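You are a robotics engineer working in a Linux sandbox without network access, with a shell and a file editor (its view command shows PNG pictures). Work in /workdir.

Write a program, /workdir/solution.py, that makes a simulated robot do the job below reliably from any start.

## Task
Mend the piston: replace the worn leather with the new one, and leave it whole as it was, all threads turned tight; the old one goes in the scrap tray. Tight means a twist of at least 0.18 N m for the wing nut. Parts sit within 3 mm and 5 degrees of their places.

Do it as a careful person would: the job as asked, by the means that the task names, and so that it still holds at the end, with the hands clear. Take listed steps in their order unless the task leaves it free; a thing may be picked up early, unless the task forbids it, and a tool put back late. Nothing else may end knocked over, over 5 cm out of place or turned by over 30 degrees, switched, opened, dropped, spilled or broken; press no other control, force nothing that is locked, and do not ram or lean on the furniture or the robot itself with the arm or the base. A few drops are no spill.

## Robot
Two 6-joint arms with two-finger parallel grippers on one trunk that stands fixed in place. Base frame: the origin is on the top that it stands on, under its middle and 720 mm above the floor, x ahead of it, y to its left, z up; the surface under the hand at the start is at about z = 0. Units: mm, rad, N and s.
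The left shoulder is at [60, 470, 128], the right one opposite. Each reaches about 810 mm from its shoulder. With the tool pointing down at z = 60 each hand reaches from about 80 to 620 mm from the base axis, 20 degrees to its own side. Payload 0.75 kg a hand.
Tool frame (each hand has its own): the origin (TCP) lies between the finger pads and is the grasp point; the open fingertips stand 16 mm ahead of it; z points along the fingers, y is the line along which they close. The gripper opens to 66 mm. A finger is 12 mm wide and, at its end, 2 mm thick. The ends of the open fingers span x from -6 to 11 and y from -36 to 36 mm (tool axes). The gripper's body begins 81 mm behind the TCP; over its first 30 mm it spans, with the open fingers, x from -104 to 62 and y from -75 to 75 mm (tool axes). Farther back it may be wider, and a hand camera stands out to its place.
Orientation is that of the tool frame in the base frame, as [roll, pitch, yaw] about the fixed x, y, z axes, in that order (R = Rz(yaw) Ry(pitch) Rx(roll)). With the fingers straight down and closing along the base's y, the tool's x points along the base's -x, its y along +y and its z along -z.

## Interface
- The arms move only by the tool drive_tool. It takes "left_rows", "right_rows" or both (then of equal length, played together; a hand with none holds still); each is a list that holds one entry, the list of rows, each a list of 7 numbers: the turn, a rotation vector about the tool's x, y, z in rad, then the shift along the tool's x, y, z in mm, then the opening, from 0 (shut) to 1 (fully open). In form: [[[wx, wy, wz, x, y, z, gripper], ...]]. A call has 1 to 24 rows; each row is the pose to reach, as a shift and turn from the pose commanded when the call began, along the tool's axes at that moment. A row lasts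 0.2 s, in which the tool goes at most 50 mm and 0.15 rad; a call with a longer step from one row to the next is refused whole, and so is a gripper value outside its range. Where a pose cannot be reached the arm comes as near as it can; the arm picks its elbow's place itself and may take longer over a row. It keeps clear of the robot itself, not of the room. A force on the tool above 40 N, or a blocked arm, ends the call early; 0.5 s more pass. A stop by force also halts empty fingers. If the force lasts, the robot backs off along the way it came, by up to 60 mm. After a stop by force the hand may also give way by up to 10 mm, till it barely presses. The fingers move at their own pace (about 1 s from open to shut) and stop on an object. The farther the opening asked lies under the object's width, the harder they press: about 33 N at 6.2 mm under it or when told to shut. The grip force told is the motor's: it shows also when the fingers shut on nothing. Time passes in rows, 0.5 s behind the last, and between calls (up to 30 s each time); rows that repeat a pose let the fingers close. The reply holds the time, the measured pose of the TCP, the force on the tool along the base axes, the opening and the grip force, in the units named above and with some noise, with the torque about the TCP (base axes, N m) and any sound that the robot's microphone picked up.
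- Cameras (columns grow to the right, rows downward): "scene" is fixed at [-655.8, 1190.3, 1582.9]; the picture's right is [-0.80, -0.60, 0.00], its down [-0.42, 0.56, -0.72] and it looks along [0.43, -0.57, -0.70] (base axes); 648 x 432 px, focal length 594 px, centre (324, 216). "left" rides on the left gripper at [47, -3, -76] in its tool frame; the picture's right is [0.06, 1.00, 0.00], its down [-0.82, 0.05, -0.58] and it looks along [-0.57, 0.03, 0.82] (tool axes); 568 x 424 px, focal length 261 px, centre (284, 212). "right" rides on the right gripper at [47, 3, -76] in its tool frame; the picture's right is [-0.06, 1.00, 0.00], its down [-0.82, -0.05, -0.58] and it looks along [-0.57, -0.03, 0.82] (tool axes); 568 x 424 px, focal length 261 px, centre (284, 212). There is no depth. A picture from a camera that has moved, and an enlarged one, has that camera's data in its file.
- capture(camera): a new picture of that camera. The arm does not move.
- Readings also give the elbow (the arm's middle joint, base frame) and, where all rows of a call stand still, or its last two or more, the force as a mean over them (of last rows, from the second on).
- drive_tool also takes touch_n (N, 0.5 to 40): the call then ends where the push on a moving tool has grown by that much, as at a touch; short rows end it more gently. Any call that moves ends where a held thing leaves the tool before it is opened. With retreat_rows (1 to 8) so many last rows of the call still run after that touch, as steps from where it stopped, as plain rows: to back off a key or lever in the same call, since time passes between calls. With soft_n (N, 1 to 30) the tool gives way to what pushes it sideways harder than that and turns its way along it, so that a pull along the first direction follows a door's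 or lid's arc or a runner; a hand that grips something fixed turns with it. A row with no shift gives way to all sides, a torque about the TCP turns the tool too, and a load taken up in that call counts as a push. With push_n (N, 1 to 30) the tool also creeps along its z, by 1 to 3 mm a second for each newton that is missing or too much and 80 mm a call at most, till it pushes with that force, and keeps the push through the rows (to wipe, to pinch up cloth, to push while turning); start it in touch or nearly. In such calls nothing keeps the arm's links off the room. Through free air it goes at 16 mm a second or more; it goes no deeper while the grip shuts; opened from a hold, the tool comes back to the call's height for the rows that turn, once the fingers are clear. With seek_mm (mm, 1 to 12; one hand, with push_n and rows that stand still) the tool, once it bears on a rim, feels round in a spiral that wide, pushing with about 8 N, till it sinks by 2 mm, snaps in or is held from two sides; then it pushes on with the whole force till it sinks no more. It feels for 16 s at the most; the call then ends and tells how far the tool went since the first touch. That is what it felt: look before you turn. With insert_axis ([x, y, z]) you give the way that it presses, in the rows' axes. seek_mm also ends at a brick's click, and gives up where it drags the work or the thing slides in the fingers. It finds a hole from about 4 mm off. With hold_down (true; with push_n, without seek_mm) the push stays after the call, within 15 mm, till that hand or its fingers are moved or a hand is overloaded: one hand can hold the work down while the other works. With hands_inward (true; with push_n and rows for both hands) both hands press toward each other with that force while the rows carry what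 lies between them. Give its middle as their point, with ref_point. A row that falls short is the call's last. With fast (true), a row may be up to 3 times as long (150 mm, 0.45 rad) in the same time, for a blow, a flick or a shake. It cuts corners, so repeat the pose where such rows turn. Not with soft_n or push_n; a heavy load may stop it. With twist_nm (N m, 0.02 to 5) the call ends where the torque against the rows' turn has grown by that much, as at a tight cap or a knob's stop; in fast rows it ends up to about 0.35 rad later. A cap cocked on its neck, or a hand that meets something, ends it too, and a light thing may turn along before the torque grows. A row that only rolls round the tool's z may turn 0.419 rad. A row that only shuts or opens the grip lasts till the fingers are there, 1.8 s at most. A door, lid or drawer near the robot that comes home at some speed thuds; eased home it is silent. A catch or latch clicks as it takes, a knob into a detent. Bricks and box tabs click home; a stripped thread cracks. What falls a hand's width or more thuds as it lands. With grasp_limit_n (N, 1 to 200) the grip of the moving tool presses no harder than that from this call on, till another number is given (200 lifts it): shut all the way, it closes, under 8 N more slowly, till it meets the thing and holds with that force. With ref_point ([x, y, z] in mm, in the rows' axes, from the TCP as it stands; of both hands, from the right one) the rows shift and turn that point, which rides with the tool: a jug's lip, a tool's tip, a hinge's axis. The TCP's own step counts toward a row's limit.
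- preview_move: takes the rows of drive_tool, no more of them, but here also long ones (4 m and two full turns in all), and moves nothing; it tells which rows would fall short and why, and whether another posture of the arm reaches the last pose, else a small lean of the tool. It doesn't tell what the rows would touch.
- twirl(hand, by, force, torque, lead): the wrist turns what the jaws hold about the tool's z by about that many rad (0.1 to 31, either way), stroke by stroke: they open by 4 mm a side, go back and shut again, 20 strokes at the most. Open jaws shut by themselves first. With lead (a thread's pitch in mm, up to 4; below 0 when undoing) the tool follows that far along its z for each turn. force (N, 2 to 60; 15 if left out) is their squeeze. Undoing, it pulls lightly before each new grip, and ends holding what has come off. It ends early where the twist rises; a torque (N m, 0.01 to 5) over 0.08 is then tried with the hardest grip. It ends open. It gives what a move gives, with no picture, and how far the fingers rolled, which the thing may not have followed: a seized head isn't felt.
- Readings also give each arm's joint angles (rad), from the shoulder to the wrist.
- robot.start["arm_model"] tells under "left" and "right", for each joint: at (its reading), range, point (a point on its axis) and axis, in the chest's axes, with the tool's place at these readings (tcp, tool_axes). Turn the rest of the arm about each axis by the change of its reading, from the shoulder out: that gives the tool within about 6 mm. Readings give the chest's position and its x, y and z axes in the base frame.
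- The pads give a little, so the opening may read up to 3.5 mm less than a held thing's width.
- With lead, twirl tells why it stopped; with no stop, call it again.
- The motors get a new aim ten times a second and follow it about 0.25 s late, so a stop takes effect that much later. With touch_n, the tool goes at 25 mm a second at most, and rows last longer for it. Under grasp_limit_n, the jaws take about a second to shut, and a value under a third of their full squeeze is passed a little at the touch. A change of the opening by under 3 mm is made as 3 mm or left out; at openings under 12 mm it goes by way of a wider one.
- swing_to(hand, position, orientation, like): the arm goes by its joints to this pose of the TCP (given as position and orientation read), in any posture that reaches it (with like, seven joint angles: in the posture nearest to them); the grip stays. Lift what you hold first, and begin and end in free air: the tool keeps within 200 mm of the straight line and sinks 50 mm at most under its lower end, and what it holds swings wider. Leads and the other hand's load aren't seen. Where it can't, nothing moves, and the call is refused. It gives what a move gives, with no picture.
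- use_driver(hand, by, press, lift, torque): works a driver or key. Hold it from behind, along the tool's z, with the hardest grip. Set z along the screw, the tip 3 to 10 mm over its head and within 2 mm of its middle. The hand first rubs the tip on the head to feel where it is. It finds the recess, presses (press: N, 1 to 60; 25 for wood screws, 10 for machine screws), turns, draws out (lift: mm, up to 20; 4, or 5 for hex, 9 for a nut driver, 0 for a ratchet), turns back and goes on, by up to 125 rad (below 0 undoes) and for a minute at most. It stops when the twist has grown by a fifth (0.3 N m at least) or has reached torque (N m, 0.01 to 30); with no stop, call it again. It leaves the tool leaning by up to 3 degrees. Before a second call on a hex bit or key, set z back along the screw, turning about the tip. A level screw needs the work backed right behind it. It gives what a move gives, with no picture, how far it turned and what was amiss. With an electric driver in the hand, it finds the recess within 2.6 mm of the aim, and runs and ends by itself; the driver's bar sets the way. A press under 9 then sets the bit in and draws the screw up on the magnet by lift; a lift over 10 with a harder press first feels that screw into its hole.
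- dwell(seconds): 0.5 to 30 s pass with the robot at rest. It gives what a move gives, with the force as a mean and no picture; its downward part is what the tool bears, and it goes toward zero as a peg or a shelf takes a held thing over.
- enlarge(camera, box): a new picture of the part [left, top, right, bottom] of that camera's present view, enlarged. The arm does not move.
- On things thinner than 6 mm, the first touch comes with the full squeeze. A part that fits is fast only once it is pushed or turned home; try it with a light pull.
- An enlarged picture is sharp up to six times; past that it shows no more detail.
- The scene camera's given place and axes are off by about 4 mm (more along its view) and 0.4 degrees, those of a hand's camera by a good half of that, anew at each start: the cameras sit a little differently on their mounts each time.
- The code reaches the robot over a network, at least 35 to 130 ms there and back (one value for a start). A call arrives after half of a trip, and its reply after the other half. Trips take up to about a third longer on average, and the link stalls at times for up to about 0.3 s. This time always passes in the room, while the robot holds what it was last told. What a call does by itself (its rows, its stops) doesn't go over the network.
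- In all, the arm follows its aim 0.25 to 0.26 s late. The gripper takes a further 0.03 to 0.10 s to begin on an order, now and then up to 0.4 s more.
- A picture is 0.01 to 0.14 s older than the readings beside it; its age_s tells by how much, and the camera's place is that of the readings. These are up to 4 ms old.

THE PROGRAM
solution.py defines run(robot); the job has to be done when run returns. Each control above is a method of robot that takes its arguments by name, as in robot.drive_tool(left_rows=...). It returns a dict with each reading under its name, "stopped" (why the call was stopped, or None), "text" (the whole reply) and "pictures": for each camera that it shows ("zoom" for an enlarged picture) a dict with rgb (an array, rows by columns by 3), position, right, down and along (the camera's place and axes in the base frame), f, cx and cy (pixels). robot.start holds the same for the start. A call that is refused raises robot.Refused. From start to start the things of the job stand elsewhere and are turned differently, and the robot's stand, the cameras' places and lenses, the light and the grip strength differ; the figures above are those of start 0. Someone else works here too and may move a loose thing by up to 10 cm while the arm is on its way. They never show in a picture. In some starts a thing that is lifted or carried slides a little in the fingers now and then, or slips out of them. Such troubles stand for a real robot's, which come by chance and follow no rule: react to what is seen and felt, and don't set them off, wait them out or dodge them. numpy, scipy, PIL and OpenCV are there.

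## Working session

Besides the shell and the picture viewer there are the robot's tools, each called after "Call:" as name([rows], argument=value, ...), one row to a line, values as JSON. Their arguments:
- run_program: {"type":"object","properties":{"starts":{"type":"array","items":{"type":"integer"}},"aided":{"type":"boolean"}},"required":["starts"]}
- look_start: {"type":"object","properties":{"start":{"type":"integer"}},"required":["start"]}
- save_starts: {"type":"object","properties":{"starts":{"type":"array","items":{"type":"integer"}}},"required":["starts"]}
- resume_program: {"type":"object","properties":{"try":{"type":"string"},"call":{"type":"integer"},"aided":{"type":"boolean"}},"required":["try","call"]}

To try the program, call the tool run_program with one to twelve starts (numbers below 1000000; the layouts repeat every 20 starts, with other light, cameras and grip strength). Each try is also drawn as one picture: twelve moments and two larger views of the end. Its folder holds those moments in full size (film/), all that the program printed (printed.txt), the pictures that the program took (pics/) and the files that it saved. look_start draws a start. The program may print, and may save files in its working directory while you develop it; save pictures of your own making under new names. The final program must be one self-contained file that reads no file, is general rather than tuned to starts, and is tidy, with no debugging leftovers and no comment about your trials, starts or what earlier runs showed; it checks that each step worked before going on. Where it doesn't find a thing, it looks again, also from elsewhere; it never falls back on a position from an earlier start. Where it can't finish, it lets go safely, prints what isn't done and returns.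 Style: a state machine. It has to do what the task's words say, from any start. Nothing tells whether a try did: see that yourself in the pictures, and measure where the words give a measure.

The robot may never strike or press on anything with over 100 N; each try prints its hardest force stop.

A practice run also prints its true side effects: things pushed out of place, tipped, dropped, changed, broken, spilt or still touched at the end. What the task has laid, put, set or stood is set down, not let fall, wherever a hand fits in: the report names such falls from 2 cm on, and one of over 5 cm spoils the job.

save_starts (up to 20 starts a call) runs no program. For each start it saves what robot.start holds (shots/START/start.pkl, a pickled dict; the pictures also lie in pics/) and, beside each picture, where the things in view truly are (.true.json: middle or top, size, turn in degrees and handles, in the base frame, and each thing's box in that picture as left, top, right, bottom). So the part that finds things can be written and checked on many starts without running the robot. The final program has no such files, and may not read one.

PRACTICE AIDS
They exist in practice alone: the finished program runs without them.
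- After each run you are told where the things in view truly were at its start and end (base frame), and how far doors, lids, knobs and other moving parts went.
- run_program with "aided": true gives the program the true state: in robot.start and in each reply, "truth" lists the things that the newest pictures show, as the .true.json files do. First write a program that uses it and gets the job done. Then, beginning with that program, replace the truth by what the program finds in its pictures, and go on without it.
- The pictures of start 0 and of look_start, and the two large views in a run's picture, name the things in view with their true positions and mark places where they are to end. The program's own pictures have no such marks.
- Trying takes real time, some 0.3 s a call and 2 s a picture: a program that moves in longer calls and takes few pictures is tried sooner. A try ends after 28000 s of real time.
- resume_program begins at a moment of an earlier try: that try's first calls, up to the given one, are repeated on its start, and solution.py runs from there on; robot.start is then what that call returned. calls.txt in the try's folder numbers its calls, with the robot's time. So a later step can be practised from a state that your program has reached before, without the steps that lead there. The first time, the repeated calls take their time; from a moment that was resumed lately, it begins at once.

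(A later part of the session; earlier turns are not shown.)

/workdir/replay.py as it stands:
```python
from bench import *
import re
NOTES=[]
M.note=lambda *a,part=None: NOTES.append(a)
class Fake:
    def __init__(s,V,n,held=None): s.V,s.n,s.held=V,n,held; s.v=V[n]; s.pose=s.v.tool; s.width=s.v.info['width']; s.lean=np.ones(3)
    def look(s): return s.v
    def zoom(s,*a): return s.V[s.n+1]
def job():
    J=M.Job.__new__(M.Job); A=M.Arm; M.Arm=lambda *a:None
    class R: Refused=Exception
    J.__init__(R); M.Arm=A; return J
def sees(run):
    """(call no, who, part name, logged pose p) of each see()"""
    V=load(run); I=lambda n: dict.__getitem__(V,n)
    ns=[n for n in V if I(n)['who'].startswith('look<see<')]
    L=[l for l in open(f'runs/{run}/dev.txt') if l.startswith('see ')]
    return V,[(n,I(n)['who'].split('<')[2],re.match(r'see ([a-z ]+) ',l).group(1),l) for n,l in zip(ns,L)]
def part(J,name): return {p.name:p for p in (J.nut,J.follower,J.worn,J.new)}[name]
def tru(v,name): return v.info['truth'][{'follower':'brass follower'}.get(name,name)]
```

```bash
cd /workdir && cat src/b_arm.py
```

```text
def gap(a, b):
    """The shift and the turn that take pose b to pose a."""
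    return np.r_[a.p - b.p, rotvec(a.R @ b.R.T)]


def displaced(pose, by):
    return Pose(pose.p + by[:3], turn(by[3:]) @ pose.R)


def tool_down(yaw, tilt=0.0):
    """Fingers down, the camera toward -x at yaw 0; a tilt swings the fingertips away from the camera's side."""
    return turn(UP * yaw) @ turn([0, -tilt, 0]) @ np.diag([-1.0, 1.0, -1.0])


def heading(tool):
    return np.arctan2(-tool.R[0, 1], tool.R[1, 1])


class Trouble(Exception):
    """A step has not worked out."""


class Chain:
    """The arm's kinematics."""

    def __init__(self, start, hand):
        model, chest = start["arm_model"][hand], Pose(start["chest position"], np.array(start["chest axes"]).T)
        self.used = np.flatnonzero(np.any(model["axis"], axis=1))
        self.zero = np.array(model["at"])[self.used]
        self.axes = unit(np.array(model["axis"])[self.used] @ chest.R.T)
        self.points = chest.out(model["point"])[self.used]
        self.tcp = chest.out(model["tcp"])

    def jacobian(self, angles):
        link, axes, points = Pose(), [], []
        for axis, point, angle in zip(self.axes, self.points, angles - self.zero):
            axes.append(link.R @ axis)
            points.append(link.out(point))
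            R = turn(axis * angle)
            link = link @ Pose(point - R @ point, R)
        return np.c_[np.cross(axes, link.out(self.tcp) - points), axes].T


class Arm:
    """One arm with its hand and camera. Its poses are the readings, levelled by what the camera has seen."""

    def __init__(self, robot, hand):
        self.robot, self.hand, self.chain = robot, hand, Chain(robot.start, hand)
        self.shoulder, self.side = self.chain.points[1], 1 if hand == "left" else -1
        self.lean, self.opening, self.held, self.hold, self.calibrated = np.zeros(3), 1.0, None, None, False
        self.take(robot.start)
        self.aim, self.aim_known = self.reading, False
        self.mount = self.reading.inv() @ View(robot.start["pictures"][hand]).pose
        self.mount_error = np.zeros(3)

    def take(self, reply):
        def read(name):
            return reply[f"{self.hand}_{name}"]
        self.reading = Pose(read("position"), Rot.from_euler("xyz", read("orientation")).as_matrix())
        self.joints = np.array(read("joint angles"))
        self.force = np.array(reply.get(f"{self.hand}_mean force", read("wrist_force")))
        self.moment, self.width = np.array(read("moment")), read("gripper_width")

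    def bearing(self, point):
        return np.arctan2(point[1] - self.shoulder[1], point[0] - self.shoulder[0])

    def level(self, point):
        return turn(turn(UP * self.bearing(point)) @ self.lean)

    def relevel(self, seen_up):
        """Corrects the orientation readings so that what was seen as upright becomes so."""
        fix = between(seen_up, UP)
        self.lean = self.lean + turn(-UP * self.bearing(self.reading.p)) @ rotvec(fix)
        return Pose(self.reading.p - fix @ self.reading.p, fix)

    @property
    def pose(self):
        return Pose(self.reading.p, self.level(self.reading.p) @ self.reading.R)

    def twist(self, pose):
        """The wrist's roll at this pose: 0 with the camera on the shoulder's side, positive clockwise."""
        return wrap(self.bearing(pose.p) - heading(pose))

    def sync(self):
        """Commands the pose that is read, so that the command is known; in free air only."""
        pose = self.reading
        self.take(self.robot.swing_to(hand=self.hand, position=pose.p.tolist(), like=self.joints.tolist(),
                                      orientation=Rot.from_matrix(pose.R).as_euler("xyz").tolist()))
        self.aim, self.aim_known = pose, True

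    def drive(self, way, **options):
        """Commands these poses, one a row; false if the call ended early."""
        for first in range(0, len(way), 24):
            batch = way[first:first + 24]
            steps = [self.aim.inv() @ pose for pose in batch]
            rows = [[*rotvec(step.R).tolist(), *step.p.tolist(), self.opening] for step in steps]
            reply = self.robot.drive_tool(**{self.hand + "_rows": [rows]}, **options)
            self.take(reply)
            whole = not reply["stopped"] and "out of reach" not in reply["text"]
            self.aim, self.aim_known = (batch[-1], self.aim_known) if whole else (self.reading, False)
            if self.held and (self.width < 0.6 * self.held.width or "left the tool" in (reply["stopped"] or "")):
                self.lose()
            if not whole:
                return False
        return True

    def lose(self):
        part, self.held = self.held, None
        part.place, part.fallen = Pose((self.pose @ self.hold).p * [1, 1, 0] + 4 * UP), True
        raise Trouble(f"the {part.name} slipped from the fingers")

    def lead(self, goal):
        """How far the command has to run ahead of the tool for the joints to overcome their friction."""
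        angles = self.joints[self.chain.used]
        J = self.chain.jacobian(angles)
        need, lead = (np.linalg.solve(J, gap(pose, self.reading)) * 1000 for pose in (goal, self.aim))
        reach = across(goal.p - self.shoulder)
        low, high = np.array([-1.5, -0.082 * reach, -12, -1.5, -3, -5]), np.array([1.5, -4, 0, 1.5, 2, -3])
        lead = np.select([need > 0.7, need < -0.7], [np.maximum(lead, high), np.minimum(lead, low)],
                         np.clip(lead, 0.75 * low + 0.25 * high, 0.25 * low + 0.75 * high))
        return J @ np.clip(lead, low - 7, high + 7) / 1000

    def move(self, target, step=30.0):
        """Goes straight toward the target, turning the wrist the way that it has room for."""
        start, goal = self.reading, Pose(target.p, self.level(target.p).T @ target.R)
        swing = wrap(self.bearing(goal.p) - self.bearing(start.p))
        yaw = swing - self.twist(goal) + self.twist(start)
        tip = rotvec(turn(-UP * yaw) @ goal.R @ start.R.T)
        lead, shift = self.lead(Pose(goal.p, turn(UP * swing) @ turn(tip) @ start.R)), goal.p - start.p
        count = int(max(np.linalg.norm(shift) / step, np.hypot(yaw, np.linalg.norm(tip)) / 0.09)) + 1
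        way = [displaced(Pose(start.p + s * shift, turn(UP * s * yaw) @ turn(s * tip) @ start.R), lead)
               for s in np.arange(count + 1) / count]
        return self.drive(way[:-2] + [way[-2] @ screw(0, 0.05), way[-1], way[-1]])

    def settle(self, target, slack=0.6, height_slack=1.0, tries=6):
        for _ in range(tries + 1):
            miss = gap(target, self.pose)
            if across(miss) < slack and abs(miss[2]) < height_slack and np.linalg.norm(miss[3:]) < 0.02:
                return True
            self.move(target, step=12)
        return False

    def slide(self, target, step, push=4.0):
        """Goes up or down the vertical through the target, step by step; false where something holds it back."""
        sense = np.sign(target.p[2] - self.pose.p[2])
        free, stalls = [3.0], 0
        while (rest := sense * (target.p[2] - self.pose.p[2])) > 1.0:
            before, stride = self.pose.p[2], min(rest, step)
            self.move(target + UP * sense * (stride - rest))
            drag = -sense * self.force[2]
            if sense * (self.pose.p[2] - before) > 0.4 * stride:
                free, stalls = free + [drag], 0
            else:
                stalls += 1
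            if stalls > 4 or (stalls and drag > np.median(free) + push) or drag > 25:
                return False
        return True

    def strain(self, target, limit):
        """Like slide, but against a tight fit: the command runs farther ahead till the force reaches the limit."""
        sense, ahead = np.sign(target.p[2] - self.pose.p[2]), 5.0
        while (rest := sense * (target.p[2] - self.pose.p[2])) > 1.0:
            before = self.pose.p[2]
            self.move(target + UP * sense * (ahead - rest))
            gained = sense * (self.pose.p[2] - before)
            if ahead > 45 or (gained < 1.5 and -sense * self.force[2] > limit):
                return False
            ahead = max(5.0, ahead + 4 - gained)
        return True

    def roll(self, angle, step=0.4, hold=0, **options):
        count = int(abs(angle) / step) + 1
        way = [self.aim @ screw(0, angle * (i + 1) / count) for i in range(count)]
        return self.drive(way + way[-1:] * hold, **options)

    def jaws(self, width, **options):
        self.opening = min(width / 66, 1.0)
        self.drive([self.aim], **options)

    def calibrate(self):
        """Measures how the camera sits on its mount by the open fingers in its picture."""
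        view = View(self.robot.capture(camera=self.hand)["pictures"][self.hand])
        self.mount_error, share = find_fingers(view, view.pose @ self.mount.inv())
        return share > 0.85

    def frame(self, picture):
        view = View(picture)
        read = view.pose @ self.mount.inv()
        tool = Pose(read.p, self.level(read.p) @ read.R)
        view.pose = tool @ (self.mount + -self.mount_error)
        view.cover_fingers(tool, self.width)
        return view

    def look(self):
        return self.frame(self.robot.capture(camera=self.hand)["pictures"][self.hand])

    def zoom(self, view, point, radius):
        half = np.array([4 / 3, 1]) * np.clip(radius * view.f / view.pose.into(point)[2], 36, 200)
        middle = np.clip(view.project(point), half, view.size - half)
        box = [int(x) for x in np.r_[middle - half, middle + half]]
        return self.frame(self.robot.enlarge(camera=self.hand, box=box)["pictures"]["zoom"])
```

```bash
cd /workdir && sed -n 1,340p src/c_job.py
```

```text
@dataclass(eq=False)
class Part:
    name: str
    body: Turned
    seat: float     # the height of its underside on the rod
    grip: float     # the height of the TCP over its underside
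    width: float    # what the fingers read when they hold it
    gape: float     # the opening with which they come and go
    squeeze: float
    rests: tuple    # the tilts about its y, and the turns about its axis, at which it may lie after a fall
    place: Pose = None
    fallen: bool = False


class State(Enum):
    SURVEY = "find the piston, the spares and the scrap tray"
    UNSCREW = "unscrew the wing nut"
    PARK_NUT = "take the wing nut off"
    PARK_FOLLOWER = "take the follower off"
    SCRAP_LEATHER = "put the worn leather in the scrap tray"
    FIT_LEATHER = "fit the new leather"
    FIT_FOLLOWER = "fit the follower"
    FIT_NUT = "set the wing nut on the rod"
    SCREW_DOWN = "screw the wing nut down"
    TIGHTEN = "tighten the wing nut"
    INSPECT = "check the result"


TIP = 118.0             # the height of the rod's end
LOOSE = 111.0           # the height at which the nut lies on the first turn of the thread
ROLL_END = 2.85         # the wrist's range, either way
FORK_PLAY = 0.92        # how far the fork turns before it bears on the wings
TIGHT = 0.4             # N m as read, with a margin for the wrist's friction over the 0.18 asked for
BOX_FOUND = 1.0         # the least score of a box's outline
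PART_FOUND = 0.7        # the least share of a part's edges that has to be seen
PART_ON_ROD = 0.8       # the same on the rod, whose own edges lend some
ASKEW = 0.13            # the tilt from which a part is stood up before it is used
LEAN = 0.55             # how far the hand leans at most to do that
TRIES = 8


class Job:
    def __init__(self, robot):
        self.arms, self.mishaps = [Arm(robot, "left"), Arm(robot, "right")], (Trouble, robot.Refused)
        askew = (0.3, 0), (0.6, 0), (np.pi, 0)
        self.nut = Part("wing nut", NUT, 104, 19.5, 18, 36, 200, (*askew, (0.4, 1.57), (1.57, 1.24), (1.57, 1.9)))
        self.follower = Part("follower", FOLLOWER, 74, 30, 20, 35, 200, (*askew, (2.0, 0)))
        self.worn = Part("worn leather", LEATHER, 70, 23, 52, 66, 18, askew)
        self.new = Part("new leather", LEATHER, 70, 19.5, 52, 66, 18, askew)
        self.parts = [self.worn, self.new, self.follower, self.nut]
        self.stack = [self.worn, self.follower, self.nut]
        self.stand = self.board = self.tray = self.fitter = self.helper = None

    # Getting about

    def over(self, arm, point, height, yaw=None):
        """The tool pose with the fingertips' middle that high over the point. The helper's hand leans outward."""
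        lean = arm is not self.fitter
        if yaw is None:
            yaw = arm.bearing(point) if lean else 0.0
        return Pose(point + UP * height, tool_down(yaw, 0.3 * lean)) @ Pose([-2.5, 0, 0])

    def travel(self, arm, target):
        """Goes to the target over everything on the table, and no higher than that takes."""
        def raised(pose):
            floor = np.interp(across(pose.p - self.stand.p), [75, 150], [140, 50]) + (arm.held.grip if arm.held else 20)
            return pose + UP * max(0.0, floor - pose.p[2])

        if not arm.aim_known:
            arm.move(arm.pose + 40 * UP)
            arm.sync()
        start = arm.pose
        low = min(start.p[2], target.p[2])
        shares = np.linspace(0, 1, int(across(target.p - start.p) / 70) + 2)[1:-1]
        way = [Pose((start.p + s * (target.p - start.p)) * [1, 1, 0] + UP * low, target.R) for s in shares]
        if across(target.p - start.p) > 8 or abs(arm.twist(target) - arm.twist(start)) > 0.3:
            for pose in map(raised, [start, *way, target]):
                if np.linalg.norm(pose.p - arm.pose.p) > 6 and np.linalg.norm(pose.p - target.p) > 1:
                    if not arm.move(pose):
                        raise Trouble("the way is barred")
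        arm.move(target)

    def rest(self, arm):
        home = Pose([170, arm.side * 300, 260], tool_down(0))
        if np.linalg.norm(home.p - arm.pose.p) > 20:
            arm.move(arm.pose + UP * max(0.0, 200 - arm.pose.p[2]))
            arm.move(home)

    def use(self, arm):
        for other in self.arms:
            if other is not arm:
                self.rest(other)
        return arm

    # Looking

    def models(self, parts, base=0.0):
        return [(HUB if part is self.nut else part.body, screw(part.seat - base)) for part in parts]

    def see_stand(self, arm):
        """Measures the stand from where the hand is, and levels the arm by the rod."""
        view = arm.look()
        pose, score = find_box(view, PLATE, self.stand.p, 110)
        if score < BOX_FOUND:
            return False
        plate, rod = [(PLATE, Pose())], [(ROD, Pose())]
        below = self.models(part for part in self.stack if part is not self.nut)
        nut = self.models([self.nut] * (self.nut in self.stack))
        bare, whole = Model(plate, rod + below + nut), Model(plate + rod + below, nut)
        wide = [20, 20, 20, 0.1, 0.1, 0.1]
        outline, _ = fit([view], bare, pose, wide, [10, 6, 4, 3, 2])
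        pose, _ = fit([view], whole, search_lean(view, whole, outline), wide, [1.5, 1.5, 1.2])
        close = arm.zoom(view, pose.out(90 * UP), 38)
        pose, share = fit([view, close], whole, pose, [2, 2, 2, 0.01, 0.01, 0.01], [1.2, 1, 0.8])
        if not nut:
            pose, _ = fit([view, close], Model(plate + rod, below), pose, [1, 1, 1, 0.01, 0.01, 0.01], [1.2, 0.8, 0.6])
        note('stand', score, share, pose.out(TIP * UP), pose.axis[:2] * 57.3)
        if share > (0.8 if arm.lean.any() else 0.6) and pose.axis[2] > np.cos(0.15):
            self.stand = arm.relevel(pose.axis) @ pose
            return True
        if not arm.lean.any():
            return False
        level = Pose(outline.p, turn(UP * outline.yaw))
        self.stand, share = fit([view], bare, level, [20, 20, 20, 1e-4, 1e-4, 0.1], [6, 4, 3, 2, 1.5])
        note('plate only', share, self.stand.out(TIP * UP))
        return share > 0.6

    def visit_stand(self, arm, yaw=None):
        """Brings the open hand straight over the rod and measures the stand from there."""
        if arm.opening < 1:
            arm.jaws(66)
        height = 150 if across(arm.pose.p - self.stand.p) < 8 else 175
        for attempt in range(6):
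            aimed = self.stand.p
            self.travel(arm, self.over(arm, aimed, 150, yaw) @ screw(150 - height))
            if not self.see_stand(arm):
                height = 200 + 30 * attempt
            elif height == 150 and across(self.stand.p - aimed) < 5:
                return
            else:
                height = 150
        raise Trouble("the piston is not in sight")

    def see(self, arm, part, guesses, half, rise, lean=0.03, screens=(), least=PART_FOUND):
        """The part's pose near one of the guesses, or None."""
        body = Squeezed(LEATHER, 0.92) if part is arm.held and part.body is LEATHER else part.body
        view, model = arm.look(), Model([(body, Pose())], screens)
        pose, score = search(view, model, guesses, half, rise)[0]
        pose, _ = fit([view], model, pose, [4, 4, 3, lean, lean, 0.2], [2, 1.5, 1.2])
        close = arm.zoom(view, pose.out(12 * UP), 34)
        if part is self.nut and pose.tilt < 0.8:
            hub = Model([(HUB, Pose())], [(NUT, Pose()), *screens])
            pose, _ = fit_finely(close, hub, pose, [10, 10, 10, lean, lean, 0.001])
            pose, share = fit([close], model, pose, [0.01, 0.01, 0.01, 0.001, 0.001, 0.2], [1.5, 1, 0.8, 0.6])
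        else:
            pose, share = fit_finely(close, model, pose, [10, 10, 10, lean, lean, lean])
        note('see', part.name, score, share, pose.p, pose.axis[:2] * 57.3, 'tool', view.tool.into(pose.p), part=part)
        return pose if share > least and self.right_colour(close, part, pose) else None

    def right_colour(self, view, part, pose):
        return part.body is not LEATHER or is_tan(view, pose) == (part is self.new)

    def upright(self, part, point):
        turns = np.arange(0, np.pi, 0.13) if part is self.nut else [0.0]
        return [Pose(point) @ screw(0, angle) for angle in turns]

    def lying(self, part, point):
        """The poses, other than upright, in which the part may lie there; none unless it has fallen."""
        return [Pose(point + 11 * UP, turn(UP * angle) @ turn([0, tilt, 0])) @ screw(-11, spin)
                for tilt, spin in part.rests * part.fallen for angle in np.arange(0, 6.2, np.pi / 9)]

    def see_loose(self, arm, part, point, half):
        guesses = self.upright(part, point) + self.lying(part, point)
        return self.see(arm, part, guesses, half, *((12, 0.3) if part.fallen else (5, 0.03)))

    def on_rod(self, arm, part):
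        """The part's pose on the rod, or None if it is not there."""
        seat = (part.seat + LOOSE) / 2 if part is self.nut else part.seat
        screens = [(ROD, screw(-seat))] + self.models((p for p in self.stack if p.seat != part.seat), seat)
        rise = 7 if part is self.nut else 3
        pose = self.see(arm, part, self.upright(part, self.stand.out(seat * UP)), 1, 5, screens=screens, least=PART_ON_ROD)
        if pose:
            off = self.stand.into(pose.p) - seat * UP
            if across(off) < 3 and abs(off[2]) < rise and across(pose.axis) < 0.1:
                part.place = pose
                return pose

    def by_rod(self, part):
        return across(part.place.p - self.stand.p) < 20

    def seated(self, arm, part):
        """Whether the part is on its seat. One that was left higher up the rod is pushed home first."""
        self.visit_stand(arm)
        there = self.on_rod(arm, part)
        if not there and part is not self.nut and self.by_rod(part):
            self.press_home(arm, part)
            self.visit_stand(arm)
            there = self.on_rod(arm, part)
        self.stack = [p for p in self.stack if p is not part] + [part] * bool(there)
        part.fallen &= not there
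        return bool(there)

    def look_past(self, arm):
        """A view in which the part in the hand, if there is one, counts for nothing."""
        view = arm.look()
        if arm.held:
            view.cover_body(arm.held.body, arm.pose @ arm.hold)
        return view

    def check_stand(self, arm):
        pose, score = find_box(self.look_past(arm), PLATE, self.stand.p, 110)
        note('check', score, pose.p - self.stand.p)
        if score < BOX_FOUND or across(pose.p - self.stand.p) > 15:
            raise Trouble("the stand is not where it was")

    def in_hand(self, arm):
        """Measures how the held part sits in the fingers."""
        part = arm.held
        for leans in ([0], [-0.36, -0.24, -0.12, 0.12, 0.24, 0.36]):
            guesses = [arm.pose @ Pose(R=turn([0, lean, 0])) @ arm.hold for lean in leans]
            if pose := self.see(arm, part, guesses, 7, 8, lean=0.1):
                arm.hold = arm.pose.inv() @ pose
                return
        raise Trouble(f"the {part.name} is not seen in the fingers")

    def scan(self, arm, part, centre):
        """Looks from high up for the part within a hand's length of the centre; its pose or None."""
        way = (centre - [25, 0, 0] - arm.shoulder) * [1, 1, 0]
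        reach = np.clip(across(way), 180, 500)
        self.travel(arm, Pose(arm.shoulder * [1, 1, 0] + unit(way) * reach + 290 * UP, tool_down(0)))
        view, ground = arm.look(), centre * [1, 1, 0] + UP * (self.stand.p[2] + 4)
        whole = Model([(part.body, Pose())])
        core = Model([(HUB, Pose())]) if part is self.nut else whole
        hints = search(arm.zoom(view, ground, 140), core, [Pose(ground)], 130, 0, 5)
        if part.fallen:
            view.cover_body(ROD, self.stand)
            for other in self.parts:
                if other.place and other is not part:
                    view.cover_body(other.body, other.place)
            hints += search(view, whole, self.lying(part, ground), 130, 0, 5)
        best, least = None, PART_FOUND
        for pose, _ in hints:
            point = pose.out(11 * UP) - 11 * UP
            if across(point - self.stand.p) > 25:
                close, lean = arm.zoom(view, point + 11 * UP, 50), 0.3 if part.fallen else 0.02
                pose, score = search(close, whole, self.upright(part, point) + self.lying(part, point), 6, 0)[0]
                pose, share = fit([close], whole, pose, [4, 4, 2, lean, lean, 0.1], [2, 1.5, 1.2, 1])
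                note('scan', part.name, _, score, share, pose.p, pose.tilt * 57.3, part=part)
                if share > least and self.right_colour(close, part, pose):
                    best, least = pose, share
        return best

    def locate(self, arm, part):
        """Finds a loose part where it was last seen or round there, and leaves the hand over it."""
        def from_above(pose):
            point = pose.out(11 * UP) - 11 * UP
            self.travel(arm, self.over(arm, point, 85))
            return self.see_loose(arm, part, point, 14)

        last = part.place.p
        pose = None if part.fallen else from_above(part.place)
        for centre in (last, self.board.p, last + [110, 0, 0], last - [90, 0, 0], self.stand.p, self.tray.p):
            if not pose and (pose := self.scan(arm, part, centre)):
                pose = from_above(pose)
        if not pose:
            part.fallen = True
            raise Trouble(f"the {part.name} is not found")
        part.place = pose

    def free_spot(self, arm):
        """Looks the board over for the place on it that lies farthest from its edges and from all else."""
        for _ in range(3):
            aimed = self.board.p
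            self.travel(arm, Pose(aimed * [1, 1, 0] + [-45, 0, 300], tool_down(0)))
            view = arm.look()
            board, score = find_box(view, BOARD, aimed, 110)
            if score > BOX_FOUND:
                self.board = board
            if score > BOX_FOUND and across(board.p - aimed) < 40:
                break
        x, y = np.meshgrid(np.arange(-80, 81, 2.0), np.arange(-110, 111, 2.0))
        points = self.board.out(np.stack([x, y, 0 * x + BOARD.top + self.stand.p[2]], -1))
        bare = view.read(materials(view)["pale"] + 1 - view.free, view.project(points)) > 0.5
        bare = np.pad(cv2.medianBlur(bare.astype(np.uint8), 5), 1)
        room = 2 * cv2.distanceTransform(bare, cv2.DIST_L2, 5)[1:-1, 1:-1]
        merit = np.minimum(room, 36) - np.maximum(np.abs(y) - 62, 0) - 0.02 * np.abs(points[..., 0] - 200)
        for part in (self.new, self.nut, self.follower):
            if part.place and part not in self.stack:
                merit -= 0.4 * np.maximum(80 - across(points - part.place.p), 0)
        merit -= 0.4 * np.maximum(150 - across(points - self.stand.p), 0)
        note('spot', score, self.board.p, np.degrees(self.board.yaw), merit.max(), points.reshape(-1, 3)[merit.argmax()])
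        return points.reshape(-1, 3)[merit.argmax()]

    # Handling

    def wing_yaw(self, arm, twist):
        """The tool's yaw that puts the wings between the fingers, with the wrist's roll nearest to this twist."""
        wanted = arm.bearing(self.nut.place.p) - twist
        return wanted + wrap(self.nut.place.yaw - wanted, np.pi)

    def close_on(self, arm, part, yaw=None):
        """Comes down on the part from just above it and grips it."""
        target = self.over(arm, part.place.p, part.grip, yaw)
        if not arm.slide(target, 9) and arm.pose.p[2] > target.p[2] + 2.5:
            raise Trouble(f"the fingers met something over the {part.name}")
        arm.settle(target, 0.9, 1.2, 4)
        arm.jaws(0, grasp_limit_n=part.squeeze)
        for _ in range(3):
            if arm.width > part.width + 2.5:
                arm.drive([arm.aim] * 3)
        if abs(arm.width - part.width) > 5:
            raise Trouble(f"the fingers missed the {part.name}")
        if part is not self.nut:
            part.place = Pose(part.place.p, turn(UP * heading(arm.pose)))
        arm.held, arm.hold = part, arm.pose.inv() @ part.place

    def let_go(self, arm, gape=None):
        part, arm.held = arm.held, None
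        arm.move(arm.pose)
        part.place = arm.pose @ arm.hold
        arm.jaws(gape or part.gape)
        arm.slide(arm.pose + 24 * UP, 12)

    def take_off(self, arm, part, yaw=None):
        """Grips the top part on the rod and draws it off; false if it holds fast."""
        part.place = Pose(self.stand.p * [1, 1, 0] + UP * part.place.p[2], part.place.R)
        arm.jaws(part.gape)
        self.close_on(arm, part, yaw)
        clear = arm.pose + UP * (self.stand.p[2] + TIP + 10 - part.place.p[2])
        if not (arm.strain(clear, 22) if part.body is LEATHER else arm.slide(clear, 5, 6)):
            self.let_go(arm)
            return False
        self.stack.remove(part)
        self.in_hand(arm)
        return True

    def askew_grip(self, arm, part):
        """The tool pose for a part that lies askew: closing along a level line, and leaning the way the part does."""
```

```bash
cd /workdir && sed -n 340,670p src/c_job.py; cat dev.py inject.py; cat ov.sh ovi.sh
```

```text
        """The tool pose for a part that lies askew: closing along a level line, and leaning the way the part does."""
        place = part.place
        closing = unit(np.cross(UP, place.axis)) if across(place.axis) > 0.1 else turn(UP * place.yaw)[:, 1]
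        height, depth = 20 if part is self.follower else 9, 4 if part is self.nut else 8
        if part is self.nut:
            by_wings = abs(place.R[2, 1]) > 0.7
            closing, height = unit(place.R[:, 0 if by_wings else 1] * [1, 1, 0]), 17.5 if by_wings else 6
        middle = arm.bearing(place.p)
        level = tool_down(middle + wrap(np.arctan2(-closing[0], closing[1]) - middle, np.pi))
        lean = np.clip(np.arctan2(-place.axis @ level[:, 0], place.axis[2]), -LEAN, LEAN)
        return Pose(place.out(height * UP), level @ turn([0, lean, 0])) @ Pose([-2.5, 0, -depth])

    def stand_up(self, arm, part):
        """Takes a part as it lies, turns it as near to upright as the hand can, and sets it on a clear place."""
        spot = self.tray.p + 4 * UP if part is self.worn else self.free_spot(arm)
        self.travel(arm, self.askew_grip(arm, part) + 38 * UP)
        part.place = self.see(arm, part, [part.place], 10, 6, lean=0.2) or part.place
        target = self.askew_grip(arm, part)
        arm.settle(target + 30 * UP, 1, 3, 3)
        arm.slide(target, 4)
        arm.move(arm.pose)
        arm.jaws(0, grasp_limit_n=part.squeeze)
        arm.drive([arm.aim] * 3)
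        if arm.width < 0.7 * part.width:
            raise Trouble(f"the fingers missed the {part.name}")
        arm.held, arm.hold = part, arm.pose.inv() @ part.place
        arm.slide(arm.pose + 16 * UP, 8)
        self.set_down(arm, spot, 66)

    def fetch(self, arm, part):
        """Finds a loose part and picks it up."""
        self.locate(arm, part)
        if part.place.tilt > ASKEW:
            self.stand_up(arm, part)
            self.locate(arm, part)
        if part.place.tilt > ASKEW:
            raise Trouble(f"the {part.name} does not stand upright")
        part.place, part.fallen = Pose(part.place.p, turn(UP * part.place.yaw)), False
        yaw = self.wing_yaw(arm, -0.9 * arm.side) if part is self.nut else None
        arm.jaws(part.gape)
        self.travel(arm, self.over(arm, part.place.p, part.grip + 32, yaw))
        pose = self.see(arm, part, [part.place], 7, 3)
        if not pose:
            raise Trouble(f"the {part.name} has moved")
        part.place = pose
        self.close_on(arm, part, yaw)
        arm.slide(arm.pose + 16 * UP, 8)

    def carrying(self, arm, point):
        """The tool pose that holds the part upright, or as nearly as the hand can, with its underside at the point."""
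        R = self.over(arm, point, 0).R
        R = between(R @ arm.hold.axis, UP) @ R
        lean = rotvec(between(UP, -R[:, 2]))
        R = turn(unit(lean) * min(0.0, LEAN - np.linalg.norm(lean))) @ R
        return Pose(point - R @ arm.hold.p, R)

    def set_down(self, arm, point, gape=None):
        askew = (self.carrying(arm, point) @ arm.hold).tilt
        self.travel(arm, self.carrying(arm, point + UP * (16 + 28 * min(askew, 1.0))))
        arm.slide(self.carrying(arm, point - 14 * UP), 3)
        self.let_go(arm, gape)

    def put_on(self, arm, part):
        """Lowers the held part over the rod onto its seat and lets go of it there."""
        def at(height, aside=0.0):
            return self.carrying(arm, self.stand.p + UP * height + aside)

        def height():
            return (arm.pose @ arm.hold).p[2] - self.stand.p[2]

        self.travel(arm, at(TIP + 16))
        self.check_stand(arm)
        asides = [np.zeros(3)] * 2 + [turn(UP * 2.4 * i) @ [1.0 + 0.2 * i, 0, 0] for i in range(10)]
        for attempt, aside in enumerate(asides):
            self.in_hand(arm)
            arm.settle(at(TIP + 7, aside), 0.7, 3, 3)
            if not arm.slide(at(TIP - 9, aside), 2.5) and part.body is LEATHER:
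                arm.strain(at(TIP - 9, aside), 12 + attempt)
            arm.move(arm.pose)
            self.in_hand(arm)
            note('threading', height(), (arm.pose @ arm.hold).p - self.stand.p, part=part)
            if height() < TIP - 4:
                break
            arm.strain(at(TIP + 9, aside), 20)
        else:
            raise Trouble(f"the {part.name} does not go over the rod")
        for aside in asides[1:6]:
            if part.body is LEATHER:
                arm.strain(at(part.seat - 5, aside), 16)
            else:
                arm.slide(at(part.seat - 4, aside), 4, 6)
            if height() < (LOOSE if part is self.nut else part.seat) + 2.5:
                break
            note('caught', height(), part=part)
            arm.strain(at(min(height() + 4, TIP - 6), aside), 16)
        note('seated', height(), (arm.pose @ arm.hold).p - self.stand.p, part=part)
        self.let_go(arm)

    def press_home(self, arm, part):
        """Pushes what hangs on the rod down to its seat, with a finger on either side of the rod."""
        face = part.body.profile.corners[-1, 1]
        self.travel(arm, self.over(arm, self.stand.p, TIP + 50))
        arm.jaws(14)
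        arm.slide(self.over(arm, self.stand.p, TIP + 14), 9)
        arm.strain(self.over(arm, self.stand.p, part.seat + face + 10), 17)
        arm.slide(self.over(arm, self.stand.p, 150), 12)

    def roll_axis(self, arm):
        """Where the TCP has to be for the wrist to roll about the rod: the mean of two views half a turn apart."""
        self.visit_stand(arm)
        first, half_turn = self.stand.p + TIP * UP, -np.pi * np.sign(arm.twist(arm.pose))
        lean = arm.lean
        arm.roll(half_turn)
        seen = self.see_stand(arm)
        arm.lean = (arm.lean + lean) / 2
        return (first + self.stand.p + TIP * UP) / 2 if seen else first

    def stroke(self, arm, tip, wings, sense, **options):
        """Sets the fingers like a fork over the wings and turns them to the end of the wrist's range."""
        end = sense * ROLL_END
        twist = end - sense * (1.6 + (sense * (end - wings) - 1.6) % np.pi)
        arm.roll(twist - arm.twist(arm.pose))
        arm.settle(Pose(tip + 7 * UP, tool_down(arm.bearing(tip) - twist)), 1.2, 2, 4)
        arm.jaws(27, grasp_limit_n=200)
        if arm.width > 30:
            raise Trouble("the fork met the wings' ends")
        whole = arm.roll(end - arm.twist(arm.pose), **options)
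        wings = arm.twist(arm.pose) - sense * FORK_PLAY
        arm.jaws(66)
        return wings, whole

    def see_nut(self, arm):
        """The nut's height on the rod, and the wrist's roll that lies along its wings."""
        self.visit_stand(arm)
        pose = self.on_rod(arm, self.nut)
        if not pose:
            raise Trouble("the wing nut is not seen on the rod")
        return pose.p[2] - self.stand.p[2], arm.bearing(pose.p) - pose.yaw

    # The states; each returns the next

    def survey(self):
        best = {box: (None, 0.0) for box in (PLATE, BOARD, TRAY)}
        for arm in self.arms:
            arm.sync()
        for x, y in ((150, 130), (240, 130), (150, 280), (90, 180)):
            for arm in self.arms:
                arm.move(Pose([x, arm.side * y, 320], tool_down(0)))
                arm.calibrated = arm.calibrated or arm.calibrate()
                view = arm.look()
                for box in best:
                    found = find_box(view, box, [x + 50, arm.side * y], 200)
                    best[box] = max(best[box], found, key=lambda item: item[1])
            note('survey', *[(p.p, s) for p, s in best.values()])
            if min(score for _, score in best.values()) > BOX_FOUND and all(arm.calibrated for arm in self.arms):
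                break
        else:
            raise Trouble("not everything is in sight")
        self.stand, self.board, self.tray = (pose for pose, _ in best.values())
        self.fitter, self.helper = (min(self.arms, key=lambda arm: across(arm.shoulder - pose.p))
                                    for pose in (self.board, self.tray))
        arm = self.use(self.fitter)
        self.visit_stand(arm)
        for part in self.stack:
            part.place = self.stand + part.seat * UP
        self.new.place = self.scan(arm, self.new, self.board.p)
        if not self.new.place:
            self.new.place = self.board + BOARD.top * UP
            self.locate(arm, self.new)
        return State.UNSCREW

    def unscrew(self):
        arm = self.use(self.fitter)
        height, wings = self.see_nut(arm)
        tip = self.roll_axis(arm)
        for _ in range(int(np.clip((LOOSE - height) / 0.5, 2, 12) + 2)):
            wings, _ = self.stroke(arm, tip, wings, -1)
        return State.PARK_NUT

    def park(self, part):
        """Takes a part off the rod and stands it on the board; false if it holds fast."""
        arm = self.use(self.fitter)
        spot = self.free_spot(arm)
        if self.seated(arm, part):
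            yaw = self.wing_yaw(arm, -1.2 * arm.side) if part is self.nut else None
            self.travel(arm, self.over(arm, self.stand.p, 150, yaw))
            if not self.take_off(arm, part, yaw):
                return False
        elif part.fallen:
            self.fetch(arm, part)
        if arm.held:
            self.set_down(arm, spot)
        self.locate(arm, part)
        return True

    def park_nut(self):
        return State.PARK_FOLLOWER if self.park(self.nut) else State.UNSCREW

    def park_follower(self):
        return State.SCRAP_LEATHER if self.park(self.follower) else State.PARK_FOLLOWER

    def see_tray(self, arm):
        """Measures the tray from a little behind and beside it, where the hand does not hide it."""
        for height in (180, 240, 290):
            back = turn(UP * arm.bearing(self.tray.p)) @ [-0.4 * height, -60 * arm.side, 0]
            self.travel(arm, self.over(arm, self.tray.p + back, height))
            pose, score = find_box(self.look_past(arm), TRAY, self.tray.p, 110)
            note('tray', score, pose.p)
            if score > BOX_FOUND:
                self.tray = pose + UP * self.stand.p[2]
                return
        raise Trouble("the scrap tray is not in sight")

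    def in_tray(self, arm):
        self.see_tray(arm)
        pose = self.see_loose(arm, self.worn, self.tray.p + 4 * UP, 40)
        if pose:
            self.worn.place = pose
        return pose and np.abs(self.tray.into(pose.p)[:2]).max() < 40 and pose.p[2] < self.tray.p[2] + 30

    def scrap_leather(self):
        arm = self.use(self.helper)
        if self.by_rod(self.worn) and self.seated(arm, self.worn):
            self.take_off(arm, self.worn)
        elif self.in_tray(arm):
            return State.INSPECT if self.nut in self.stack else State.FIT_LEATHER
        else:
            self.fetch(arm, self.worn)
        if arm.held:
            self.see_tray(arm)
            self.set_down(arm, self.tray.p + 4 * UP)
        return State.SCRAP_LEATHER

    def fit_part(self, part):
        """True once the part is seen on the rod; till then each call fetches it and puts it there."""
        arm = self.use(self.fitter)
        if self.seated(arm, part):
            return True
        self.fetch(arm, part)
        self.put_on(arm, part)
        self.stack.append(part)
        return False

    def fit_leather(self):
        return State.FIT_FOLLOWER if self.fit_part(self.new) else State.FIT_LEATHER

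    def fit_follower(self):
        return State.FIT_NUT if self.fit_part(self.follower) else State.FIT_FOLLOWER

    def fit_nut(self):
        return State.SCREW_DOWN if self.fit_part(self.nut) else State.FIT_NUT

    def screw_down(self):
        arm = self.use(self.fitter)
        height, wings = self.see_nut(arm)
        tip = self.roll_axis(arm)
        for _ in range(15):
            wings, whole = self.stroke(arm, tip, wings, 1, step=0.15, twist_nm=0.12)
            note('stroke', whole, part=self.nut)
            if not whole:
                return State.TIGHTEN
        return State.SCREW_DOWN

    def tighten(self):
        arm = self.use(self.fitter)
        height, _ = self.see_nut(arm)
        if height > self.nut.seat + 2.5:
            return State.SCREW_DOWN
        yaw = self.wing_yaw(arm, -0.4)
        self.visit_stand(arm, yaw)
        self.nut.place = Pose(self.stand.p + UP * self.nut.seat, self.nut.place.R)
        arm.jaws(self.nut.gape)
        self.close_on(arm, self.nut, yaw)
        arm.held = None
        arm.move(arm.pose)
        twists, tight = [0.0], False
        while not tight and arm.twist(arm.pose) < ROLL_END:
            arm.roll(0.06 if twists[-1] < TIGHT / 2 else 0.03, hold=2)
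            twists.append(arm.moment[2])
            tight = min(twists[-3:]) > TIGHT or twists[-1] > 2 * TIGHT
            note('tighten', twists[-1], part=self.nut)
        arm.roll(-0.04)
        arm.jaws(66)
        return State.INSPECT if tight else State.SCREW_DOWN

    def inspect(self):
        arm = self.use(self.fitter)
        height, _ = self.see_nut(arm)
        if abs(height - self.nut.seat) > 2.5:
            return State.SCREW_DOWN
        return None if self.in_tray(self.use(self.helper)) else State.SCRAP_LEATHER

    def recover(self):
        """Empties both hands: what one still holds is stood on the board."""
        for arm in self.arms:
            if arm.held:
                self.set_down(arm, self.board.p + UP * (self.stand.p[2] + BOARD.top))
            if arm.opening < 1:
                arm.jaws(max(arm.width + 14, 36))
                arm.slide(arm.pose + 30 * UP, 10)
                arm.jaws(66)

    def withdraw(self):
        for arm in self.arms:
            self.rest(arm)

    def work(self):
        state, visits, upset = State.SURVEY, Counter(), False
        while state and visits[state] < TRIES:
            visits[state] += 1
            note('STATE', state.name)
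            try:
                if upset:
                    self.recover()
                state, upset = getattr(self, state.name.lower())(), False
            except self.mishaps as mishap:
                print(f"Trying to {state.value}: {mishap}.")
                upset = True
        for step in (self.recover, self.withdraw):
            with suppress(*self.mishaps):
                step()
        if state:
            print("Not done:", "; ".join(s.value for s in list(State)[list(State).index(state):]))
        else:
            print("The piston is mended.")


def run(robot):
    Job(robot).work()


import pickle, sys, time
np.set_printoptions(precision=2,suppress=True,linewidth=250)
LOG=[]; TRUTH={}
import builtins
OUT=open('dev.txt','w')
def print(*a): builtins.print(*a,file=OUT,flush=True)
def who():
    f=sys._getframe(2); names=[]
    while f and len(names)<4:
        if f.f_code.co_name not in ('drive','<lambda>','logdrive','move','dropping'): names.append(f.f_code.co_name)
        if f.f_code.co_name=='run': break
        f=f.f_back
    return '<'.join(names[:3])
class Spy:
    def __init__(s,r):
        s.r=r; s.start=r.start; s.n=0; s.Refused=r.Refused; LOG.append(('start',r.start))
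        for h in ('left','right'):
            if h not in s.start['pictures']: s.start['pictures'][h]=r.capture(camera=h)['pictures'][h]
    def __getattr__(s,k):
        def call(**kw):
            r=getattr(s.r,k)(**kw); s.n+=1; s.last=r
            for t in r.get('truth',[]): TRUTH[t['name']]=t
            return r
        return call
def tr(*names):
    return ' '.join('%s %s y%s t%s'%(t['name'][:4],t['centre'],t['yaw'],t['tilt']) for t in TRUTH.values() if 'centre' in t and any(n in t['name'] for n in names))
def note(*a,part=None):
    t=TRUTH.get({'follower':'brass follower'}.get(part.name,part.name)) if part else None
    print(*['%.2f'%x if isinstance(x,(float,np.floating)) else x for x in a],'| true %s y%s t%s'%(t['centre'],t['yaw'],t['tilt']) if t else '')
_drive,_frame=Arm.drive,Arm.frame
def drive(s,way,**o):
    try: return _drive(s,way,**o)
    finally: logdrive(s)
def logdrive(s):
    r=s.robot.last; h=s.hand
    if h+'_joint angles' not in r: return
    LOG.append(('move',dict(r,pictures={},cmd=(s.aim.p,s.aim.R),hand=h,n=s.robot.n)))
    lag=np.linalg.solve(s.chain.jacobian(s.joints[s.chain.used]),gap(s.aim,s.reading))*1000
    print('  #%d'%s.robot.n,who(),h[0],'t',r['clock'],'p',s.pose.p,'lead',lag.round().astype(int),'F',s.force.round(1),'Mz',s.moment[2],'q7 %.2f'%r[h+'_joint angles'][6],'w',s.width,r[h+'_finger_force'],*[l for l in r['text'].split('\n') if not l.startswith(('left_','right_','chest','clock','right joints allow','left joints allow'))])
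def frame(s,pic):
    v=_frame(s,pic)
    small=dict(pic,rgb=cv2.imencode('.jpg',pic['rgb'],[1,97,cv2.IMWRITE_JPEG_SAMPLING_FACTOR,cv2.IMWRITE_JPEG_SAMPLING_FACTOR_444])[1])
    LOG.append(('pic',dict(pic=small,n=s.robot.n,who=who(),cam=(v.pose.p,v.pose.R),tool=(v.tool.p,v.tool.R),width=s.width,hand=s.hand,truth=dict(TRUTH))))
    return v
Arm.drive,Arm.frame=drive,frame
_run=run
def run(robot):
    t=time.time(),time.process_time()
    try: _run(Spy(robot))
    except Exception:
        import traceback; print(traceback.format_exc()); raise
    finally:
        pickle.dump(LOG,open('log.pkl','wb'))
        print('real %.0f cpu %.0f'%(time.time()-t[0],time.process_time()-t[1]))


# dev only: drops at random moments of a carry
DROPS=dict(left=3,rng=None,part=None,fuse=0)
_drive2=Arm.drive
def dropping(s,way,**o):
    D=DROPS
    if D['rng'] is None: D['rng']=np.random.default_rng(int(abs(s.robot.start['left_position'][0])*10)+SEED)
    if not s.held: D['part']=None; return _drive2(s,way,**o)
    if D['part'] is not s.held:
        D['part']=s.held; D['fuse']=D['rng'].uniform(25,FAR) if D['left'] and D['rng'].random()<CHANCE and 'stand_up' not in who() else 1e9
    last=s.reading.p; gone=[np.linalg.norm(p.p-way[0].p) for p in way]
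    if gone[-1]>=D['fuse'] and 'stand_up' not in who():
        k=int(np.argmax(np.array(gone)>=D['fuse'])); D['left']-=1; D['fuse']=1e9
        steps=[s.aim.inv()@p for p in way[:k+2]]; wide=min(1,(s.width+14)/66)
        rows=[[*rotvec(t.R).tolist(),*t.p.tolist(),s.opening if i<k else wide] for i,t in enumerate(steps)]
        s.take(s.robot.drive_tool(**{s.hand+'_rows':[rows]},**o)); s.aim,s.aim_known=s.reading,False; s.opening=min(wide,.99)
        p=(s.pose@s.hold).p; s.robot.dwell(seconds=1); s.robot.capture(camera='scene'); note('DROP',s.held.name,p,part=s.held)
        s.lose()
    r=_drive2(s,way,**o); D['fuse']-=np.linalg.norm(s.reading.p-last)
    return r
Arm.drive=dropping
SEED,CHANCE,FAR=0,0.5,330
# ov.sh runprefix : one-glance overview of runs
for r in $(ls -d /workdir/runs/$1_* | sort -t t -k3 -n); do echo "== $(basename $r) $(grep '^STATE' $r/dev.txt | awk '{split($2,a,"_"); printf "%s%s ", substr(a[1],1,2), substr(a[2],1,1)}') thr:$(grep -c ^threading $r/dev.txt) tw:$(grep ^tighten $r/dev.txt | tail -1 | cut -d' ' -f2) $(grep -c '^The piston is mended' $r/dev.txt)"
grep -E "^(Trying|Not done|plate only|caught|Traceback)" $r/dev.txt | cut -c1-120 | uniq | head -${2:-5}; grep "^scan" $r/dev.txt | awk '{print $2}' | uniq -c | tail -n +2 | head -3;  grep -E "^  #" $r/dev.txt | grep -iE "sound|heard|thud|crack|click" | cut -c1-40,120-260 | head -3; done
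for r in $(ls -d /workdir/runs/$1_* | sort -t t -k3 -n); do echo "== $(basename $r) $(grep '^STATE' $r/dev.txt | awk '{split($2,a,"_"); printf "%s%s ", substr(a[1],1,2), substr(a[2],1,1)}') $(grep -c '^The piston is mended' $r/dev.txt)"
grep -E "^(Trying|Traceback|DROP)" $r/dev.txt | grep -v "slipped" | sed 's/^Trying to [^:]*://' | cut -c1-110 | uniq -c | head -${2:-8}; done
```

```bash
cd /workdir && cat t36.py | head -70; ls shots | head -30 | tr '\n' ' '; cat shots/0/pics/*scene.true.json 2>/dev/null | head -c 2500; ls shots/0 shots/0/pics; cut -c1-260 runs/027_start69/printed.txt | head -12
```

```text
from replay import *
import time,sys
J=job()
def es(k):
    def edge_score(view, field, points, tangents):
        uv = view.project(points)
        t = M.unit(view.project(points + 0.1 * tangents) - uv)
        xx, xy, yy = np.moveaxis(view.read(field, uv), -1, 0)
        crosswise = xx * t[..., 1] ** 2 - 2 * xy * t[..., 0] * t[..., 1] + yy * t[..., 0] ** 2
        s=(2 * crosswise - xx - yy) / (xx + yy + 0.04 ** 2)
        way=(t[...,0]+1j*t[...,1])**2
        return s.mean(-1)-k*np.abs(((s-s.mean(-1,keepdims=True))*way).mean(-1))
    return edge_score
def cases():
  for run,name,key in (('026_start62','follower','DROP follower'),('026_start60','follower','DROP follower'),('026_start61','new leather','DROP new'),('026_start60','wing nut','DROP wing'),('021_start14','wing nut','STATE FIT_NUT'),('021_start12','wing nut','STATE FIT_NUT'),('025_start47','follower','follower slipped'),('026_start63','worn leather','DROP worn'),('026_start65','worn leather','DROP worn')):
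    V=load(run); I=lambda n: dict.__getitem__(V,n)
    L=open(f'runs/{run}/dev.txt').read(); n0=int(re.findall(r'#(\d+)',L[:L.index(key)])[-1]); c=0
    for n in [n for n in V if n>n0 and I(n)['who'].startswith('look<scan')]:
        v=V[n]; t=tru(v,name); uv=v.project(np.array(t['centre']))
        if v.read(v.free,uv[None])[0]>.9 and M.across(np.array(t['centre'])-v.tool.p-[25,0,0])<130:
            yield run,n,V,name,t; c+=1
            if c==2: break
if __name__=='__main__':
  for run,n,V,name,t in list(cases())[int(sys.argv[1])::2]:
    p=part(J,name); p.fallen=True; v=V[n]; c=v.tool.p*[1,1,0]+[25,0,6]
    G=J.lying(p,c)+J.upright(p,c)[::2]
    for k in (1.5,):
        M.edge_score=es(k); t0=time.time(); F=M.search(v,M.Model([(p.body,M.Pose())]),G,130,0,5)
        print(run[4:],n,name[:4],t['tilt'],'k',k,*['%.2f d%.0f t%.0f |'%(s,M.across(q.out(11*M.UP)-t['centre']),np.degrees(q.tilt)) for q,s in F])
0 1 10 11 12 13 14 15 16 17 18 19 2 3 4 5 6 7 8 9 {"time_s": 0.0, "things": [{"name": "clamped piston rod", "centre": [274.0, -16.0, 59.0], "size": [140.0, 110.0, 118.0], "yaw": -143.0, "tilt": 0, "foot_top_z": [0.0, 118.0], "box": [300, 213, 339, 247]}, {"name": "new leather", "centre": [290.0, -202.0, 17.0], "size": [56.0, 56.0, 18.0], "yaw": 136.0, "tilt": 0, "foot_top_z": [8.0, 26.0], "box": [338, 197, 353, 210]}, {"name": "brass follower", "centre": [274.0, -16.0, 89.0], "size": [44.0, 44.0, 30.0], "yaw": -143.0, "tilt": 0, "foot_top_z": [74.0, 104.0], "box": [313, 216, 326, 224]}, {"name": "wing nut", "centre": [274.0, -16.0, 115.0], "size": [46.0, 19.0, 22.0], "yaw": -143.0, "tilt": 0, "foot_top_z": [104.0, 126.0], "box": [313, 212, 326, 218]}, {"name": "worn leather", "centre": [274.0, -16.0, 79.0], "size": [56.0, 56.0, 18.0], "yaw": -143.0, "tilt": 0, "foot_top_z":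 [70.0, 88.0], "box": [312, 215, 327, 228]}, {"name": "plunger scrap", "top": [262.0, 168.0, 4.0], "size": [124.0, 124.0], "yaw": -96.0}, {"name": "scrap tray", "centre": [262.0, 168.0, 14.0], "size": [130.0, 130.0, 28.0], "yaw": -96.0, "tilt": 0, "foot_top_z": [0.0, 28.0], "box": [265, 247, 316, 287]}, {"name": "spares board", "centre": [255.0, -243.0, 15.0], "size": [160.0, 220.0, 30.0], "yaw": -70.0, "tilt": 0, "foot_top_z": [0.0, 30.0], "box": [326, 181, 391, 224]}, {"name": "piston leaflet", "centre": [533.0, 4.0, 133.0], "size": [420.0, 193.0, 265.0], "yaw": -96.0, "tilt": 0, "foot_top_z": [0.0, 265.0], "box": [201, 125, 318, 252]}]}shots/0:
pics
start.pkl

shots/0/pics:
000_left.json
000_left.png
000_left.true.json
000_right.json
000_right.png
000_right.true.json
000_scene.json
000_scene.png
000_scene.true.json
{'stopped': None, 'text': "left hand would fall short: row 1 (row 1: the arm would meet the robot's body; short by 55.0 mm and 0.244 rad; no clear posture reaches the last pose from here)", 'left hand would fall short': "row 1 (row 1: the arm would meet the ro
{'stopped': None, 'text': "left hand would fall short: row 1 (row 1: the arm would meet the robot's body; short by 43.0 mm and 0.192 rad; no clear posture reaches the last pose from here)", 'left hand would fall short': "row 1 (row 1: the arm would meet the ro
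{'stopped': None, 'text': "left hand would fall short: row 1 (row 1: the arm would meet the robot's body; short by 48.0 mm and 0.349 rad; no clear posture reaches the last pose from here)", 'left hand would fall short': "row 1 (row 1: the arm would meet the ro
{'stopped': None, 'text': 'every row is in reach', 'every row is in reach': '', 'truth': [{'name': 'clamped piston rod', 'centre': [170.0, -26.0, 59.0], 'size': [140.0, 110.0, 118.0], 'yaw': -110.0, 'tilt': 0, 'foot_top_z': [0.0, 118.0]}, {'name': 'new leather
{'stopped': None, 'text': 'left hand would fall short: row 1 (row 1: joint 5 at its end (1 is at the shoulder); short by 314.0 mm and 0.698 rad; no clear posture reaches the last pose from here)', 'left hand would fall short': 'row 1 (row 1: joint 5 at its end
```

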